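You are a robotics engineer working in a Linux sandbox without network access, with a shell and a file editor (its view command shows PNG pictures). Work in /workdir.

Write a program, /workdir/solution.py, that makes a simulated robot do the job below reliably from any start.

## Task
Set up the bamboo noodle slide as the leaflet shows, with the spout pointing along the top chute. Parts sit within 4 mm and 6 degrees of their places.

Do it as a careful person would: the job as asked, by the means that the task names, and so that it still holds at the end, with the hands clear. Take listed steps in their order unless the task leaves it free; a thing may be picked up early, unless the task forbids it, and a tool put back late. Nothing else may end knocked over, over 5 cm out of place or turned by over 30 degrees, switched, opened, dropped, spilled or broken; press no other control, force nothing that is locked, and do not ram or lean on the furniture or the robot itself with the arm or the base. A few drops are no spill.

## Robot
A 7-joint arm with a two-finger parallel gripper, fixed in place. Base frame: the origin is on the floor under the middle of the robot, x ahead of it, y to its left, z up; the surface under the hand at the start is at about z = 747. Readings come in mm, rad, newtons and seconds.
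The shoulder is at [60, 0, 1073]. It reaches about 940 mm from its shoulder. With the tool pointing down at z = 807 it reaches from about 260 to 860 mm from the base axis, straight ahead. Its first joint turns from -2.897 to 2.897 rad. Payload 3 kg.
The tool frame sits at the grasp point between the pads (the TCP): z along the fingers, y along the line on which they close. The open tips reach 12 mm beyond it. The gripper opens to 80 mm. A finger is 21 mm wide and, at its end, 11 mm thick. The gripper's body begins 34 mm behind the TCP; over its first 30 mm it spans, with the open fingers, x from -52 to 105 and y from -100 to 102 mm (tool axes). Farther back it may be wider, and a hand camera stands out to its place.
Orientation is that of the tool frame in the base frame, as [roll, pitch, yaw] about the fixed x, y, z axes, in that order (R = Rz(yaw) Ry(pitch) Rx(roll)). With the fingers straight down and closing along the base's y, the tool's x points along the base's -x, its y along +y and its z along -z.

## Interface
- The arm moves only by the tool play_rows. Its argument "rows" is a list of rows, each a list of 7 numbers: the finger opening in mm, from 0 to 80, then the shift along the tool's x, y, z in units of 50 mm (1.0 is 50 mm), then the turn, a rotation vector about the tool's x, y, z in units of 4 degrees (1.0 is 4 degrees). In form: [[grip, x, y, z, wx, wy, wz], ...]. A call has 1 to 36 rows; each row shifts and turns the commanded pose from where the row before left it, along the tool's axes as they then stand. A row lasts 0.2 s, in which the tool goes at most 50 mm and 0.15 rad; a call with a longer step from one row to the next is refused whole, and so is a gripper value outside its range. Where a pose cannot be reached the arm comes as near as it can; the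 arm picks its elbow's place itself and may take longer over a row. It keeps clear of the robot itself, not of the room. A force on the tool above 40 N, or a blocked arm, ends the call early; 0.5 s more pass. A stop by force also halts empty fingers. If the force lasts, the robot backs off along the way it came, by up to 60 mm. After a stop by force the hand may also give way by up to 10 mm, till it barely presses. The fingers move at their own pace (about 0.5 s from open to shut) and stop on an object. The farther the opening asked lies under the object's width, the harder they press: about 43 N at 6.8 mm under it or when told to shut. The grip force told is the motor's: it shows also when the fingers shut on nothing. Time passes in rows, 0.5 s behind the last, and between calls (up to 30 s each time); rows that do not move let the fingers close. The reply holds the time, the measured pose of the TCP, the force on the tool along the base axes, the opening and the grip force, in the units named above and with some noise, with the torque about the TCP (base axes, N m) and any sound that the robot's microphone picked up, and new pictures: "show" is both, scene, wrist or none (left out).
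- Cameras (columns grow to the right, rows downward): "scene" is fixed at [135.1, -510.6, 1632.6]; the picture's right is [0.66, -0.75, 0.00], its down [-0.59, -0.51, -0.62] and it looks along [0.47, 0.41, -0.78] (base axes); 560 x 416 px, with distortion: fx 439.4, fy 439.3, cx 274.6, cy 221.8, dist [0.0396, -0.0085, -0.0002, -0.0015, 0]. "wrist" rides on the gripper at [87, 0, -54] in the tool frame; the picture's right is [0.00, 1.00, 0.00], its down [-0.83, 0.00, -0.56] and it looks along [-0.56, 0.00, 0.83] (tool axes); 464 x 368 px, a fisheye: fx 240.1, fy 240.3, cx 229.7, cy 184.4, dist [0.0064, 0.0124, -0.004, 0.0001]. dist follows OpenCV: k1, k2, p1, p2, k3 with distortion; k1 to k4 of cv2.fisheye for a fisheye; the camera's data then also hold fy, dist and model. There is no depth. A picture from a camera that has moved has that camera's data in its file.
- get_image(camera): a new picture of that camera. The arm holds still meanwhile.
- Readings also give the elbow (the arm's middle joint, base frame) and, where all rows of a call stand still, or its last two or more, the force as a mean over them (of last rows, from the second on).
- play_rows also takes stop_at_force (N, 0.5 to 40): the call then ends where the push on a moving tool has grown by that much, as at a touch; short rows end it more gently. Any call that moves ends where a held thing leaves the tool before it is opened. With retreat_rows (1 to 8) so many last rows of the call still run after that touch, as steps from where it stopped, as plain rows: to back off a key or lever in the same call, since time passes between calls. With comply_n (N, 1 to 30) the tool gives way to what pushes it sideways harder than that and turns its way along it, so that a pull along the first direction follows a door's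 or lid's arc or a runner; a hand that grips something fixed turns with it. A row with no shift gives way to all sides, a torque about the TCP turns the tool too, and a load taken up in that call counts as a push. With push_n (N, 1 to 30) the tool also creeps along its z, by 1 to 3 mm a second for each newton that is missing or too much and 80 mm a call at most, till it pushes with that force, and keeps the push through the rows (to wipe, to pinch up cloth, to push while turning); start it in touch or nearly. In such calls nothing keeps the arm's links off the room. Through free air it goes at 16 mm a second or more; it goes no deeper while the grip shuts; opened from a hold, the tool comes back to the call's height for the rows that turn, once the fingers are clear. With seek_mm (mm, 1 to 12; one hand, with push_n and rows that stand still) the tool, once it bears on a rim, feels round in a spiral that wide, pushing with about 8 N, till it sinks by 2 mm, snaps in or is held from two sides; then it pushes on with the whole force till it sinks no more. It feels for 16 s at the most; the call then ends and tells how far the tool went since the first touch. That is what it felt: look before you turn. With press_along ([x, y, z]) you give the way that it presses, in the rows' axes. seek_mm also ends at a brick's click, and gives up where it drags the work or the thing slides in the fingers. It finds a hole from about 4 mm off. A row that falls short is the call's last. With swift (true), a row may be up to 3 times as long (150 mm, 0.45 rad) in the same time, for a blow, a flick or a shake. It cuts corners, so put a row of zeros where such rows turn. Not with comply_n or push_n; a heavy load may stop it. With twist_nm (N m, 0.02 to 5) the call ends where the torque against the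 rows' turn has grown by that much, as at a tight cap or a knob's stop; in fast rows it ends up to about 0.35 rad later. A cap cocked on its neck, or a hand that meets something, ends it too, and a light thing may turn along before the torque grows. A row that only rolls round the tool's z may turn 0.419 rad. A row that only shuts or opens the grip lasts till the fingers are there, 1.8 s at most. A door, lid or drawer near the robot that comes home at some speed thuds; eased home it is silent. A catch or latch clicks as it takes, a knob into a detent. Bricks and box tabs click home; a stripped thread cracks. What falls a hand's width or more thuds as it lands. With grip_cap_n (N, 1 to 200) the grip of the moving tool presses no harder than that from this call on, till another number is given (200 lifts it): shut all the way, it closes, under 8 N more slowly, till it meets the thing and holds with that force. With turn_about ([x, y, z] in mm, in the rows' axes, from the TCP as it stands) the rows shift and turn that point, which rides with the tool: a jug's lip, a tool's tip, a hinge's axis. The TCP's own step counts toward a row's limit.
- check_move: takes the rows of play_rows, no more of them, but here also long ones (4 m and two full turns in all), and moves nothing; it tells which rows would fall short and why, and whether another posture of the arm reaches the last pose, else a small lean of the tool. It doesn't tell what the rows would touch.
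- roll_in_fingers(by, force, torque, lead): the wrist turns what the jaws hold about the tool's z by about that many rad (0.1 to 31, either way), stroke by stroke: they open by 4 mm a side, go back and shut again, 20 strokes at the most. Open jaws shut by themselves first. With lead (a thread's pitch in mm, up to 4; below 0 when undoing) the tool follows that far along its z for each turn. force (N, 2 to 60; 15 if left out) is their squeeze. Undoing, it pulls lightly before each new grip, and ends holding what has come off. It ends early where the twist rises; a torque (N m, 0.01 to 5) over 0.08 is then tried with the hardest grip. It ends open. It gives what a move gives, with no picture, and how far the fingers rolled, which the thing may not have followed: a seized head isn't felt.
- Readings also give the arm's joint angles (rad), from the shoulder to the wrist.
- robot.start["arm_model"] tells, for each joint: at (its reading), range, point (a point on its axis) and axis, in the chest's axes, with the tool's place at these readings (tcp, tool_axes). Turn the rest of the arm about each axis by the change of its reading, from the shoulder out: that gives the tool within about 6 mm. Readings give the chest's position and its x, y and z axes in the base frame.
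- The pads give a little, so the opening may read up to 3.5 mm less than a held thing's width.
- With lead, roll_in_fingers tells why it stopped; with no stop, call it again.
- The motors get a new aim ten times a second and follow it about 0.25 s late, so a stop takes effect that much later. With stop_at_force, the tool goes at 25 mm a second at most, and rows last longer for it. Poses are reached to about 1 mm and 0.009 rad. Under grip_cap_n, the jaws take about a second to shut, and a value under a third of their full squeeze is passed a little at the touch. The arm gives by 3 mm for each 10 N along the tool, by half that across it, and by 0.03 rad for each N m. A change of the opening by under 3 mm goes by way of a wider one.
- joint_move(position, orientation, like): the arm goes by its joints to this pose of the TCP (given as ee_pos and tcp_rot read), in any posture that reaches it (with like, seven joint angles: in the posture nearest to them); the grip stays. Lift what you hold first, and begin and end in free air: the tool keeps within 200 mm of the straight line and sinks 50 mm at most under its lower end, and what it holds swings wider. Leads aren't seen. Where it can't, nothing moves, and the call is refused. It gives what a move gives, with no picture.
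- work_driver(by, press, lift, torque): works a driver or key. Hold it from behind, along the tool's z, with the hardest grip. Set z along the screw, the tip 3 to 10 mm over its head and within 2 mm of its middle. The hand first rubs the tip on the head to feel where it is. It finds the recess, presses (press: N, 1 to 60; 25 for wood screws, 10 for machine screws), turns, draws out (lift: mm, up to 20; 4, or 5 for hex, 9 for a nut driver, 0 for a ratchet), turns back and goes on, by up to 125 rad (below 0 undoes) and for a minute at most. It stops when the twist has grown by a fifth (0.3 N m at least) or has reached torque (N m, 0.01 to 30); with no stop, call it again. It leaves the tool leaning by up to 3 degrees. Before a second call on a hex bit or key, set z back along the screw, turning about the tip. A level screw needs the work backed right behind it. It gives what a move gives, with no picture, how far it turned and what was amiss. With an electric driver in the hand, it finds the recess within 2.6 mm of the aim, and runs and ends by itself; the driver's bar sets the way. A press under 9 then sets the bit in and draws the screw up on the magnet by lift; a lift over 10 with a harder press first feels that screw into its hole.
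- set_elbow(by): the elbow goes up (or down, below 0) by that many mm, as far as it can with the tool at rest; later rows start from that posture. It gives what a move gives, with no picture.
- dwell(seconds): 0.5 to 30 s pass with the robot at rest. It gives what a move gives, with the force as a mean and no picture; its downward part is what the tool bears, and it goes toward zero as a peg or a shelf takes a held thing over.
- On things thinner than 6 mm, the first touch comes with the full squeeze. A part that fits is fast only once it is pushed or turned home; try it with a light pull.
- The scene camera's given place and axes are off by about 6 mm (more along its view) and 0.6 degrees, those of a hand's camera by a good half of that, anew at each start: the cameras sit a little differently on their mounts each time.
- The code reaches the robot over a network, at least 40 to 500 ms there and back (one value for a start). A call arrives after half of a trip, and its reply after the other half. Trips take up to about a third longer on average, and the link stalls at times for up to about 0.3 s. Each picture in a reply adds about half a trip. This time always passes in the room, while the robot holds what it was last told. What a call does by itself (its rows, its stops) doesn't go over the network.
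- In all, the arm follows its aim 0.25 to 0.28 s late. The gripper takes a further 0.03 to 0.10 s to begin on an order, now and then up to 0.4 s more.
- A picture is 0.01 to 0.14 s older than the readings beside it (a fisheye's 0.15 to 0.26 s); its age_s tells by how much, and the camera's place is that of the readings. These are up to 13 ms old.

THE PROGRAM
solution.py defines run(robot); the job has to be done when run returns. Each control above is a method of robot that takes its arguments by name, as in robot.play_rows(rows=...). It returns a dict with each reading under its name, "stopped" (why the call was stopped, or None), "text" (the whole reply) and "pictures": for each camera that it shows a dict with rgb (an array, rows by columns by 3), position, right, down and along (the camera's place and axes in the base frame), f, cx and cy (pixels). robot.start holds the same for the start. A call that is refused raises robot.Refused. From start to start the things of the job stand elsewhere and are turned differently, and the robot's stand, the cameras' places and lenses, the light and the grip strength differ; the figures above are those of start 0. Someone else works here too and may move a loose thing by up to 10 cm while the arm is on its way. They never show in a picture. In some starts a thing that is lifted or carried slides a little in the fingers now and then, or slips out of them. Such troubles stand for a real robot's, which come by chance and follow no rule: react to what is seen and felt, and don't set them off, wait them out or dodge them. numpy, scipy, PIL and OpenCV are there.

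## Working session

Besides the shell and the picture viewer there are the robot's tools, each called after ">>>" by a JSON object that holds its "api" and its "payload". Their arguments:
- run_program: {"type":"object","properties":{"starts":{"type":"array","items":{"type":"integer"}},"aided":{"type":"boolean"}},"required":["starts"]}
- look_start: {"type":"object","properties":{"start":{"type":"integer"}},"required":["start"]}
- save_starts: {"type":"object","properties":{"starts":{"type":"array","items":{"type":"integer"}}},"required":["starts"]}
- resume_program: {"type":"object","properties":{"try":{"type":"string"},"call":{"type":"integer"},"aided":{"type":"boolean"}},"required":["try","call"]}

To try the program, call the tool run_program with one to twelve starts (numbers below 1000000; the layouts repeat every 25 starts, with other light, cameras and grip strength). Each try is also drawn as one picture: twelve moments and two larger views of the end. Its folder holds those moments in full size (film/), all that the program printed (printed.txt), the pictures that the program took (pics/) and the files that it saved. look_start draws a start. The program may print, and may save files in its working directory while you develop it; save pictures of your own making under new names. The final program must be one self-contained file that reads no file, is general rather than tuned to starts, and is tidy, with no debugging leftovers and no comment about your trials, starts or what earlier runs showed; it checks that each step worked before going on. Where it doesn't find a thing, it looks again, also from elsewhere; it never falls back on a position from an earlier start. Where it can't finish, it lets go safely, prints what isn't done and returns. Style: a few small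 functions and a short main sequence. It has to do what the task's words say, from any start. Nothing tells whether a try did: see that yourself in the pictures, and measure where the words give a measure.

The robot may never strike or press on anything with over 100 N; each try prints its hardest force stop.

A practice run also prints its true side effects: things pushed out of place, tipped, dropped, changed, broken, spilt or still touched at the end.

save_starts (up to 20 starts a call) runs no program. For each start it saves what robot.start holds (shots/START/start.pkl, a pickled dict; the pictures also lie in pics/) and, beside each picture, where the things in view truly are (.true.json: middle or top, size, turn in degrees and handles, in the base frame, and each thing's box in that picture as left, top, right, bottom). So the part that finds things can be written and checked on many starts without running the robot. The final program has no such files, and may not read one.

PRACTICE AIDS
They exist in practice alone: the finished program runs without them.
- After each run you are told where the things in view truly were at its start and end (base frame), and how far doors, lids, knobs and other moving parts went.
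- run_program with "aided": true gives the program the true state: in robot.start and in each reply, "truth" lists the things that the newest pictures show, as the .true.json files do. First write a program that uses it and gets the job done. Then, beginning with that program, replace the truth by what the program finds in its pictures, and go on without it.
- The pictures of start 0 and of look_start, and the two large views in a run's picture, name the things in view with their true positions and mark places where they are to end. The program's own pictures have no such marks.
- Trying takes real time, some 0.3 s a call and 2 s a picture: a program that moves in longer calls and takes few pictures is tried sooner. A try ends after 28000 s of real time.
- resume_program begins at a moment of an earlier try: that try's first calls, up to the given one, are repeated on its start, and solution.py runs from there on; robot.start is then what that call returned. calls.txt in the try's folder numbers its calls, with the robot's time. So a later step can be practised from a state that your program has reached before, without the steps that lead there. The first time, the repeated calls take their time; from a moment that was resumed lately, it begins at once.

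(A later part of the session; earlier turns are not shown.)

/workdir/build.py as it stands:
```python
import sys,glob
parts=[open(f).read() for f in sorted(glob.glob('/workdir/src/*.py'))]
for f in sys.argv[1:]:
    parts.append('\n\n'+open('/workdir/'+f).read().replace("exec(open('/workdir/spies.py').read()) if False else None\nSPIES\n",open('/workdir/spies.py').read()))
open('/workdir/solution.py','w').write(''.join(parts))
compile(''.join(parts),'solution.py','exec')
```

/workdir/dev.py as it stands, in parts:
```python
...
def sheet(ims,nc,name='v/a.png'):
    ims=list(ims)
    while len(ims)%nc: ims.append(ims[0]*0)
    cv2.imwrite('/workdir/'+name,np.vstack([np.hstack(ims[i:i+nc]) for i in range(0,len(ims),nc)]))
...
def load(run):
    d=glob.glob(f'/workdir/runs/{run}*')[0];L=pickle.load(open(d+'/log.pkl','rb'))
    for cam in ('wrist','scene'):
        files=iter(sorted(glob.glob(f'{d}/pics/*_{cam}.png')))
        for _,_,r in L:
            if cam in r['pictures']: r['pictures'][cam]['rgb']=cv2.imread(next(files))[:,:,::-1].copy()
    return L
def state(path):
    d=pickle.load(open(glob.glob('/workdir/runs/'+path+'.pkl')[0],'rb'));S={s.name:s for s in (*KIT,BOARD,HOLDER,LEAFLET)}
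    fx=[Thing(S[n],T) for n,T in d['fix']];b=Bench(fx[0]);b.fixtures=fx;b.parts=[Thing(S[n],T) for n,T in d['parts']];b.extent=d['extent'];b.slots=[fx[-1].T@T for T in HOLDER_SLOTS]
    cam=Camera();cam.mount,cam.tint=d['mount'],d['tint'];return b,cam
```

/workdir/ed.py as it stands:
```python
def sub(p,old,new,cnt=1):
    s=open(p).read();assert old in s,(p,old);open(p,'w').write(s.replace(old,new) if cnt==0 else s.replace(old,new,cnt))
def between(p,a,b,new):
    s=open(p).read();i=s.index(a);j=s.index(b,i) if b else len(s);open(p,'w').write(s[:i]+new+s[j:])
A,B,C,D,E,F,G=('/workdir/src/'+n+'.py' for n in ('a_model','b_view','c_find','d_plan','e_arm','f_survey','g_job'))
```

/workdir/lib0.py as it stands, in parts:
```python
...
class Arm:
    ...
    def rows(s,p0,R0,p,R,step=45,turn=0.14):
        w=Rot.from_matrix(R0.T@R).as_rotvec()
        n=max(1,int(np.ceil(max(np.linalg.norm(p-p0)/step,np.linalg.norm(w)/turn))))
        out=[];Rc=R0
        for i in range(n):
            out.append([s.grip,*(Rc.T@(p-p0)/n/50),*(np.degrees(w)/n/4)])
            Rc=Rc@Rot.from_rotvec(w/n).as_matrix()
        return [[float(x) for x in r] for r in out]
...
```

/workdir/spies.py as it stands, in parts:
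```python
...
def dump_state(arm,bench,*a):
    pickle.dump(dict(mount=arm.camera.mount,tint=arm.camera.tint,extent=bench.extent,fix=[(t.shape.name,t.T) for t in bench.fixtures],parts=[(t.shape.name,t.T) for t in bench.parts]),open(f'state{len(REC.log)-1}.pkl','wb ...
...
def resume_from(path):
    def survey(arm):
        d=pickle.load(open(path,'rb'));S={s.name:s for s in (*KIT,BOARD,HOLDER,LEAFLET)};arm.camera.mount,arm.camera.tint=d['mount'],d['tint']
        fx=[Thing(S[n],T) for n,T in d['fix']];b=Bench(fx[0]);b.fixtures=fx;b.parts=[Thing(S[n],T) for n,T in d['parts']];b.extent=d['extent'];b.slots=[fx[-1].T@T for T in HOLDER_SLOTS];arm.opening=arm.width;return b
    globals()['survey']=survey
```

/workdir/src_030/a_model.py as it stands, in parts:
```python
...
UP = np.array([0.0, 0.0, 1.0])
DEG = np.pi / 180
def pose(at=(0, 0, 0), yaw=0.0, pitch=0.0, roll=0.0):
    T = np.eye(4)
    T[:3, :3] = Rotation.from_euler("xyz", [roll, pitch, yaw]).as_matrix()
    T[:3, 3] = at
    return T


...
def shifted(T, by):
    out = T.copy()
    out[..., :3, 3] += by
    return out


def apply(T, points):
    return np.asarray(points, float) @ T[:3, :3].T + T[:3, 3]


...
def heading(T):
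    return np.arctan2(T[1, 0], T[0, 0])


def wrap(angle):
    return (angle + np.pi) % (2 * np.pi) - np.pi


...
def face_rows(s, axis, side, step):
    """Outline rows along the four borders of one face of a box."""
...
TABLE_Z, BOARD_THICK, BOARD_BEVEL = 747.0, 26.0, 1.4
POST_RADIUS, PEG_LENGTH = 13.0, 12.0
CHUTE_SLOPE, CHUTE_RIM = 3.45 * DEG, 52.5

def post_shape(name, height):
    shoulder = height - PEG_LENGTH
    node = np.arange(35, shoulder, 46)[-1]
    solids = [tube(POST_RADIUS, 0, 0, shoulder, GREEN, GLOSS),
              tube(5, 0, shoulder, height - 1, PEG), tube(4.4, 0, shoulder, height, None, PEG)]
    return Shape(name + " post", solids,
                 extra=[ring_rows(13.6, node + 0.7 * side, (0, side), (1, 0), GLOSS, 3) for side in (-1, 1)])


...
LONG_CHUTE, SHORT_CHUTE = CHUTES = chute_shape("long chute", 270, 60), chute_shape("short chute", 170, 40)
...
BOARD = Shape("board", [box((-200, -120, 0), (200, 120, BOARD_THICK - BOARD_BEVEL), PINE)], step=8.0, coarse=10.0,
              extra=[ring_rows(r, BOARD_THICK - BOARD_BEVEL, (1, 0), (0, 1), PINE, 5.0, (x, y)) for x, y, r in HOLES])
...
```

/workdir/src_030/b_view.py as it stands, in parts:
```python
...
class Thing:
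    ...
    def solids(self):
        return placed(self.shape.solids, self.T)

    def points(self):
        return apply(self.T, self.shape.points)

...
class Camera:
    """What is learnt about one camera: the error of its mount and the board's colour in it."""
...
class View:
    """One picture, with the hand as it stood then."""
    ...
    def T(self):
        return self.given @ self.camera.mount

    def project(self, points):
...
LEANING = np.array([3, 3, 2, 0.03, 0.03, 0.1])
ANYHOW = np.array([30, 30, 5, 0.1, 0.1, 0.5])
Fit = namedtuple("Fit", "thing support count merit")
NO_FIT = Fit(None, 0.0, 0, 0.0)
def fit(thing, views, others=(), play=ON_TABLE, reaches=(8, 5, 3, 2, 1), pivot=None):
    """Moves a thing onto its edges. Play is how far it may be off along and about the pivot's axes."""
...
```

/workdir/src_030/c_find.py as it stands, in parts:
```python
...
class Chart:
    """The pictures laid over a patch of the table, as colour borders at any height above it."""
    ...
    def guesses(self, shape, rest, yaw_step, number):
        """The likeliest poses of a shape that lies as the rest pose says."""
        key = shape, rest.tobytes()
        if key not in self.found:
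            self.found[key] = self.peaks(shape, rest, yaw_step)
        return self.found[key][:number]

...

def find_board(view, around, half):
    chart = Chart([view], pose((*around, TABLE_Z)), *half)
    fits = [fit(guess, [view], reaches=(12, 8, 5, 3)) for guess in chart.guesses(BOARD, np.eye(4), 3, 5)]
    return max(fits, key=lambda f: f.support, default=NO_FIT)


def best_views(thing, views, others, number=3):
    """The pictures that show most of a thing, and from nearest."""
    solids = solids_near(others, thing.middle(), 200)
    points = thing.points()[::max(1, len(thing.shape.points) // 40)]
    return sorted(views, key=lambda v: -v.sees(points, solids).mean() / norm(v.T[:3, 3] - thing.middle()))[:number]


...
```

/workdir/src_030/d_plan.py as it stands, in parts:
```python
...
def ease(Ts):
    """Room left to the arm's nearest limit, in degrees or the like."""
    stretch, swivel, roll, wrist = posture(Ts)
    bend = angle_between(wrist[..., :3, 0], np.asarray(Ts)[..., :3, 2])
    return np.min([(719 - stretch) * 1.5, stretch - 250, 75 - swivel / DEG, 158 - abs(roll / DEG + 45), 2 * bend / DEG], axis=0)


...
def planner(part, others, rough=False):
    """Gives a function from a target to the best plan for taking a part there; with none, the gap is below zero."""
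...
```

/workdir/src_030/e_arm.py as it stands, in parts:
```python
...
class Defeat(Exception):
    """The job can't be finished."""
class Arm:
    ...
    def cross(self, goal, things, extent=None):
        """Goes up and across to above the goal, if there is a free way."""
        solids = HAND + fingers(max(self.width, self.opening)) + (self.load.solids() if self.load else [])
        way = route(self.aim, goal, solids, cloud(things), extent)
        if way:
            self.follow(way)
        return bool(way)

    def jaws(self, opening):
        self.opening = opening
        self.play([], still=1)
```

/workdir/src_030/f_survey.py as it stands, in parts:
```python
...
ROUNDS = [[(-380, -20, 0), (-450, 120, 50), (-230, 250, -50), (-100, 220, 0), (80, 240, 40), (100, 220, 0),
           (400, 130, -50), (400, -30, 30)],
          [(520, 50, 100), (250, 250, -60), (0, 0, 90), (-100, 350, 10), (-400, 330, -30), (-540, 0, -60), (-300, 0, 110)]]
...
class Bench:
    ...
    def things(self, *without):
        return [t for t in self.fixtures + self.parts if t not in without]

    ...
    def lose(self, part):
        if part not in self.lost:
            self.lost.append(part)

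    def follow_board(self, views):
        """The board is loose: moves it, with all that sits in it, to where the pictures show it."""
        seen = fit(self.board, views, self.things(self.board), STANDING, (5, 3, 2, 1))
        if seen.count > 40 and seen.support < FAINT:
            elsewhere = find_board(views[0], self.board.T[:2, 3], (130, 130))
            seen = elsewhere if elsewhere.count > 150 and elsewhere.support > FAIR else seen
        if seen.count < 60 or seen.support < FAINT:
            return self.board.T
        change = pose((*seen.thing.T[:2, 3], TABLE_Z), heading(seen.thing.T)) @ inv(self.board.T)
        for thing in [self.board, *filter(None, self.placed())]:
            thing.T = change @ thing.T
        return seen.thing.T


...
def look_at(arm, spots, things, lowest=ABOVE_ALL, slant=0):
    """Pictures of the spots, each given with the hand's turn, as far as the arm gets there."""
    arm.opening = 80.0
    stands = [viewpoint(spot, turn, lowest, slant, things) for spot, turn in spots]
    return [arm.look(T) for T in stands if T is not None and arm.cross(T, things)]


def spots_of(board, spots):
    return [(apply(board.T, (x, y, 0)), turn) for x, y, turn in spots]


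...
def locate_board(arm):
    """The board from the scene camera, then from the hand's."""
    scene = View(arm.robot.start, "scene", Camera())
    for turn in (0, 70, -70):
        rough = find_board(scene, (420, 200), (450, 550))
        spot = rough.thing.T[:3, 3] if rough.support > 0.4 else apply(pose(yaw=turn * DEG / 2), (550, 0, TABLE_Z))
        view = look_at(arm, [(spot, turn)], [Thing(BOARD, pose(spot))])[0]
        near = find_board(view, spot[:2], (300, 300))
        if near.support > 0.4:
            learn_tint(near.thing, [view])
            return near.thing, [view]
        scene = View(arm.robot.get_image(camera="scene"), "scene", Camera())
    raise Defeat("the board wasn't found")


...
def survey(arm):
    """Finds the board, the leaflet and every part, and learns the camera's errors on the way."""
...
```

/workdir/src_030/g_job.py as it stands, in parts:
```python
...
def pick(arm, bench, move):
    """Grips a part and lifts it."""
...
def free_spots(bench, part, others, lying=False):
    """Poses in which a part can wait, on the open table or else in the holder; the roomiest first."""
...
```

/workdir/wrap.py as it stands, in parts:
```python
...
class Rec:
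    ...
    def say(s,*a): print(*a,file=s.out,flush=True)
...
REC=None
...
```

View /workdir/v/a.png

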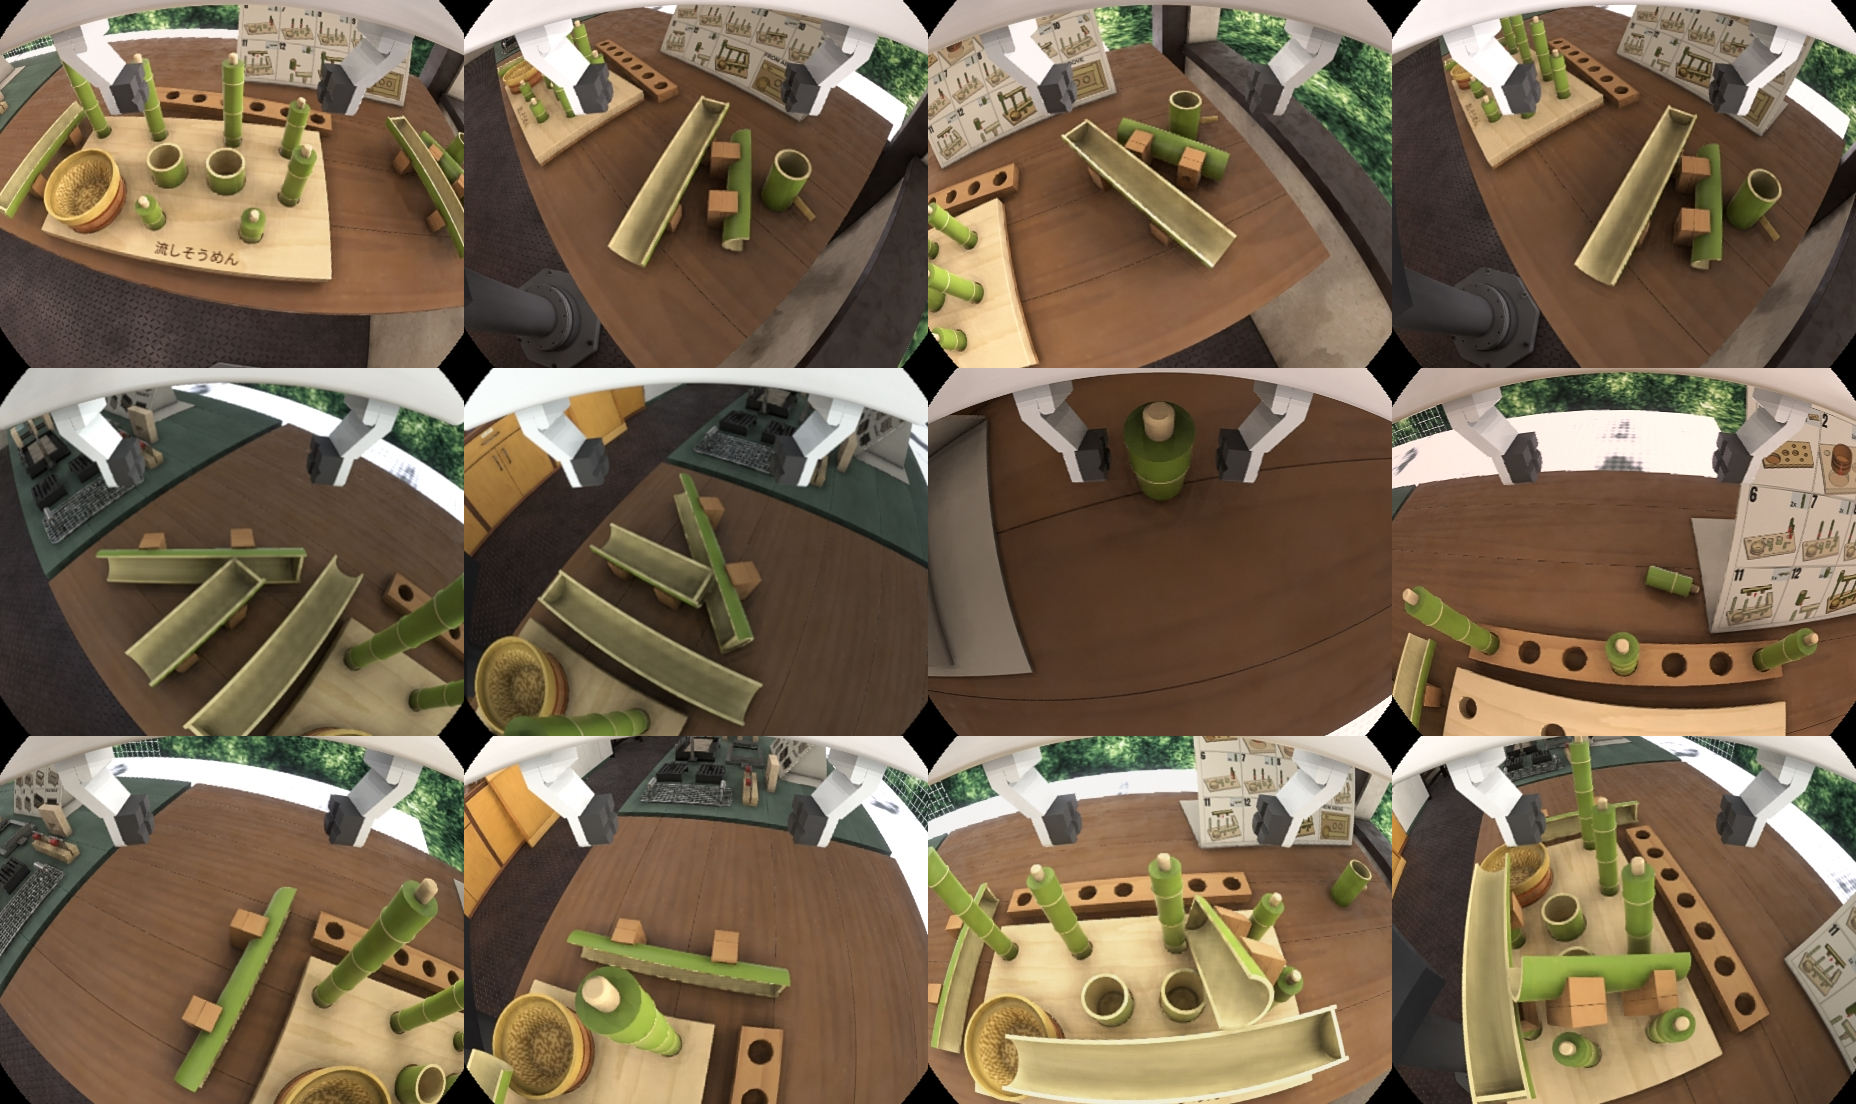

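```bash
cd /workdir
python - <<'EOF'
from ed import *
between(C,'def find_board(','def best_views(','''def find_board(view, around, half):
    """The board on the table. Its height and tilt are left free in the fit, as the camera may be off."""
    chart = Chart([view], pose((*around, TABLE_Z)), *half)
    fits = [fit(guess, [view], (), ROUGH, (12, 8, 5, 3, 2)) for guess in chart.guesses(BOARD, np.eye(4), 3, 5)]
    best = max(fits, key=lambda f: f.support, default=NO_FIT)
    return best._replace(thing=Thing(BOARD, on_table(best.thing.T))) if best.thing else best


''')
sub(B,'''ANYHOW = np.array''','''ROUGH = np.array([30, 30, 8, 0.015, 0.015, 0.5])
ANYHOW = np.array''')
sub(A,'''POST_RADIUS, PEG_LENGTH''','''POST_RADIUS, PEG_LENGTH''')
sub(A,'''def post_shape(''','''def on_table(T):
    """The upright pose on the table with the same place and heading."""
    return pose((*T[:2, 3], TABLE_Z), heading(T))


def post_shape(''')
sub(F,"pose((*seen.thing.T[:2, 3], TABLE_Z), heading(seen.thing.T)) @","on_table(seen.thing.T) @")
sub(F,'''View(arm.robot.get_image(camera="scene"), "scene", Camera())''','''View({**arm.reading, **arm.robot.get_image(camera="scene")}, "scene", Camera())''')
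EOF
cat > t59.py <<'EOF'
from dev import *
for d in sys.argv[1:]:
    run=os.path.basename(d);L=load(run);v=View(next(r for _,_,r in L[1:] if 'wrist' in r['pictures']),'wrist',Camera())
    s=find_board(View(L[0][2],'scene',Camera()),(420,200),(450,550))
    chart=Chart([v],pose((*s.thing.T[:2,3],747)),300,300)
    fits=sorted([fit(g,[v],(),ROUGH,(12,8,5,3,2)) for g in chart.guesses(BOARD,np.eye(4),3,5)],key=lambda f:-f.support)
    old=max(fit(g,[v],reaches=(12,8,5,3)).support for g in chart.guesses(BOARD,np.eye(4),3,5))
    f=fits[0];other=[x.support for x in fits if norm(x.thing.T[:3,3]-f.thing.T[:3,3])>15 or abs(wrap(heading(x.thing.T)-heading(f.thing.T)))>.2]
    print(run,f'scene {s.support:.2f} old {old:.2f} new {f.support:.2f} next {max(other,default=0):.2f} dz {f.thing.T[2,3]-747:.1f} vs scene',(f.thing.T-s.thing.T)[:2,3].round(),round(wrap(heading(f.thing.T)-heading(s.thing.T))/DEG),flush=True)
EOF
export OMP_NUM_THREADS=1; (python t59.py runs/030_* runs/029_* > o1.txt &  python t59.py runs/023_* runs/028_* > o2.txt; wait); cat o1.txt o2.txt; cat mc1.py
```

```text
030_start200 scene 1.02 old 0.34 new 1.01 next 0.44 dz -10.6 vs scene [11. -2.] 0
030_start201 scene 0.96 old 1.02 new 1.02 next 0.00 dz -1.6 vs scene [ -9. -15.] 1
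030_start202 scene 1.02 old 0.51 new 1.02 next 0.46 dz 6.7 vs scene [-6.  4.] 0
030_start203 scene 1.01 old 1.01 new 1.02 next 0.48 dz 1.2 vs scene [ 0. -7.] 0
030_start204 scene 1.02 old 1.02 new 1.02 next 0.00 dz 0.9 vs scene [ -7. -19.] 0
030_start205 scene 1.02 old 0.98 new 1.01 next 0.45 dz -2.7 vs scene [ 7. -4.] 0
030_start206 scene 1.02 old 0.90 new 1.02 next 0.00 dz 3.9 vs scene [17. -2.] -1
030_start207 scene 1.02 old 1.01 new 1.02 next 0.00 dz 2.3 vs scene [-13. -12.] 0
030_start208 scene 1.02 old 0.97 new 1.02 next 0.00 dz -3.5 vs scene [-2. -9.] 0
030_start209 scene 1.02 old 0.81 new 1.01 next 0.45 dz -4.5 vs scene [3. 0.] 0
029_start100 scene 1.02 old 1.02 new 1.02 next 0.50 dz -2.4 vs scene [-5. -3.] 0
029_start102 scene 1.02 old 1.00 new 1.02 next 0.00 dz 2.6 vs scene [-11.   2.] 0
029_start106 scene 1.02 old 0.89 new 1.01 next 0.43 dz -3.6 vs scene [ 1. -0.] 0
029_start108 scene 1.01 old 0.71 new 1.02 next 0.44 dz -5.1 vs scene [14.  6.] 0
029_start112 scene 1.02 old 0.39 new 1.02 next 0.43 dz -8.4 vs scene [-5.  2.] 0
029_start115 scene 0.99 old 0.62 new 1.02 next 0.46 dz -5.9 vs scene [9. 5.] 0
029_start116 scene 1.02 old 0.41 new 1.02 next 0.49 dz 9.7 vs scene [-24. -22.] 0
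029_start118 scene 1.02 old 0.93 new 0.99 next 0.43 dz 3.1 vs scene [8. 2.] 0
023_start26 scene 1.02 old 1.02 new 1.02 next 0.44 dz 1.1 vs scene [-5.  3.] 0
023_start27 scene 1.02 old 1.02 new 1.02 next 0.47 dz -0.1 vs scene [-11.   5.] 0
023_start29 scene 1.02 old 1.01 new 1.01 next 0.45 dz -1.5 vs scene [-11. -10.] 1
023_start30 scene 1.02 old 1.02 new 1.02 next 0.46 dz 0.8 vs scene [-9. -7.] -1
023_start35 scene 1.01 old 0.70 new 1.01 next 0.43 dz 5.3 vs scene [-15. -23.] 0
023_start38 scene 1.02 old 0.77 new 1.01 next 0.43 dz 4.8 vs scene [-8.  8.] 0
023_start39 scene 1.02 old 1.02 new 1.02 next 0.48 dz -1.7 vs scene [ -2. -10.] 1
023_start46 scene 1.01 old 0.99 new 1.02 next 0.00 dz -2.8 vs scene [-14.   8.] -1
023_start47 scene 1.02 old 0.95 new 1.02 next 0.47 dz -3.7 vs scene [-7. -7.] 0
028_start101 scene 1.02 old 1.02 new 1.02 next 0.47 dz -1.3 vs scene [ 2. -0.] -1
028_start105 scene 1.02 old 1.02 new 1.02 next 0.42 dz 0.5 vs scene [  5. -11.] 0
028_start107 scene 1.02 old 0.96 new 1.02 next 0.42 dz -2.5 vs scene [ 6. -7.] 0
028_start111 scene 1.02 old 1.02 new 1.02 next 0.43 dz -0.5 vs scene [ 7. -1.] 0
028_start114 scene 1.02 old 0.46 new 1.02 next 0.46 dz 7.4 vs scene [-18. -20.] 0
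028_start122 scene 1.02 old 0.62 new 1.02 next 0.41 dz 6.4 vs scene [ 0. -7.] 0
028_start148 scene 1.02 old 1.01 new 1.02 next 0.46 dz -2.6 vs scene [ -4. -16.] 0
028_start153 scene 1.02 old 0.94 new 1.02 next 0.42 dz -3.4 vs scene [-1.  0.] 0
028_start161 scene 1.02 old 1.02 new 1.02 next 0.42 dz -0.6 vs scene [16.  1.] 0
# drop Monte Carlo: python mc1.py first last step
from t18 import *
def table_of(bench):
    y=min((-90,-45),key=lambda a:abs(a*DEG-heading(bench.board.T)))*DEG;return pose(bench.board.T[:3,3],y)@pose((0,200,0))
def case(seed):
    rng=np.random.default_rng(seed);s=seed%25;seq=pickle.load(open(f'seq/{s}.pkl','rb'));bench=bench_of(s);tab=table_of(bench)
    if 'TABLE' in globals(): bench.table=Thing(TABLE,tab)
    ok=[k for k,(Ts,i,r) in enumerate(seq) if bench.parts[i].shape in (*POSTS,CUP,SPOUT_CUP)];k=rng.choice(ok);Ts,i,r=seq[k]
    for t,T in zip(bench.parts,Ts): t.T=T
    part=bench.parts[i];others=bench.things(part);p=r[rng.integers(len(r))];sol=[x for t in others for x in t.solids()]
    for n in range(400):
        at=p[:2]+rng.normal(0,45+n/4,2);T=pose((*at,747),rng.uniform(0,7))@rests(part.shape,[90],[0])[0]
        if part.shape is SPOUT_CUP: T=pose((*at,747+24),rng.uniform(0,7))@pose(pitch=90*DEG)@pose(-part.shape.middle,rng.choice([-1,1])*115*DEG)
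        m=apply(inv(bench.board.T),apply(T,part.shape.middle))
        if abs(m[0])<195 and abs(m[1])<115: T=shifted(T,UP*26)
        m=apply(inv(tab),apply(T,part.shape.middle));l=apply(inv(bench.fixtures[1].T),apply(T,part.shape.middle))
        if distance(sol,apply(T,part.shape.points)).min()>0.5 and abs(m[0])<590 and abs(m[1])<340 and not(abs(l[0])<210 and l[1]>0): break
    part.T=T;return bench,part,k
def rel(bench,p): return apply(inv(bench.board.T),p)[:2].round().astype(int).tolist()
def recover(bench,part,most=8):
    out=[]
    try:
        for n in range(most):
            move=next_move(bench);final=any(np.allclose(move.target,bench.board.T@sp) for _,sp in STEPS)
            r=route(shifted(move.pick,UP*30),shifted(move.place,UP*40),HAND+fingers(move.hold.width)+placed_(move.part.shape.solids,inv(move.hold.T)),cloud(bench.things(move.part)))
            move.part.T=move.target;move.part.moves+=1
            out.append(('put ' if final else 'lay ' if lies(move.part) else 'stand ' if move.part is part else 'park ')+('' if move.part is part else move.part.shape.name.replace(' post',''))+('' if final else str(rel(bench,move.part.middle())))+f":{move.gap:.0f}"+(' NOROUTE' if r is None else ''))
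            if not lies(part): return 'ok',out
    except Defeat as e: return 'FAIL',out
    return 'LOOP',out
if __name__=='__main__':
  for seed in (range(*map(int,sys.argv[1:4])) if sys.argv[1]!='-' else map(int,sys.argv[2:])):
    bench,part,k=case(seed);t0=time.time();d=f"{seed} {part.shape.name} {rel(bench,part.middle())} z{part.middle()[2]-747:.0f}"
    res,out=recover(bench,part);print(res,d,f'{time.time()-t0:.0f}s',' | '.join(out),flush=True)
```

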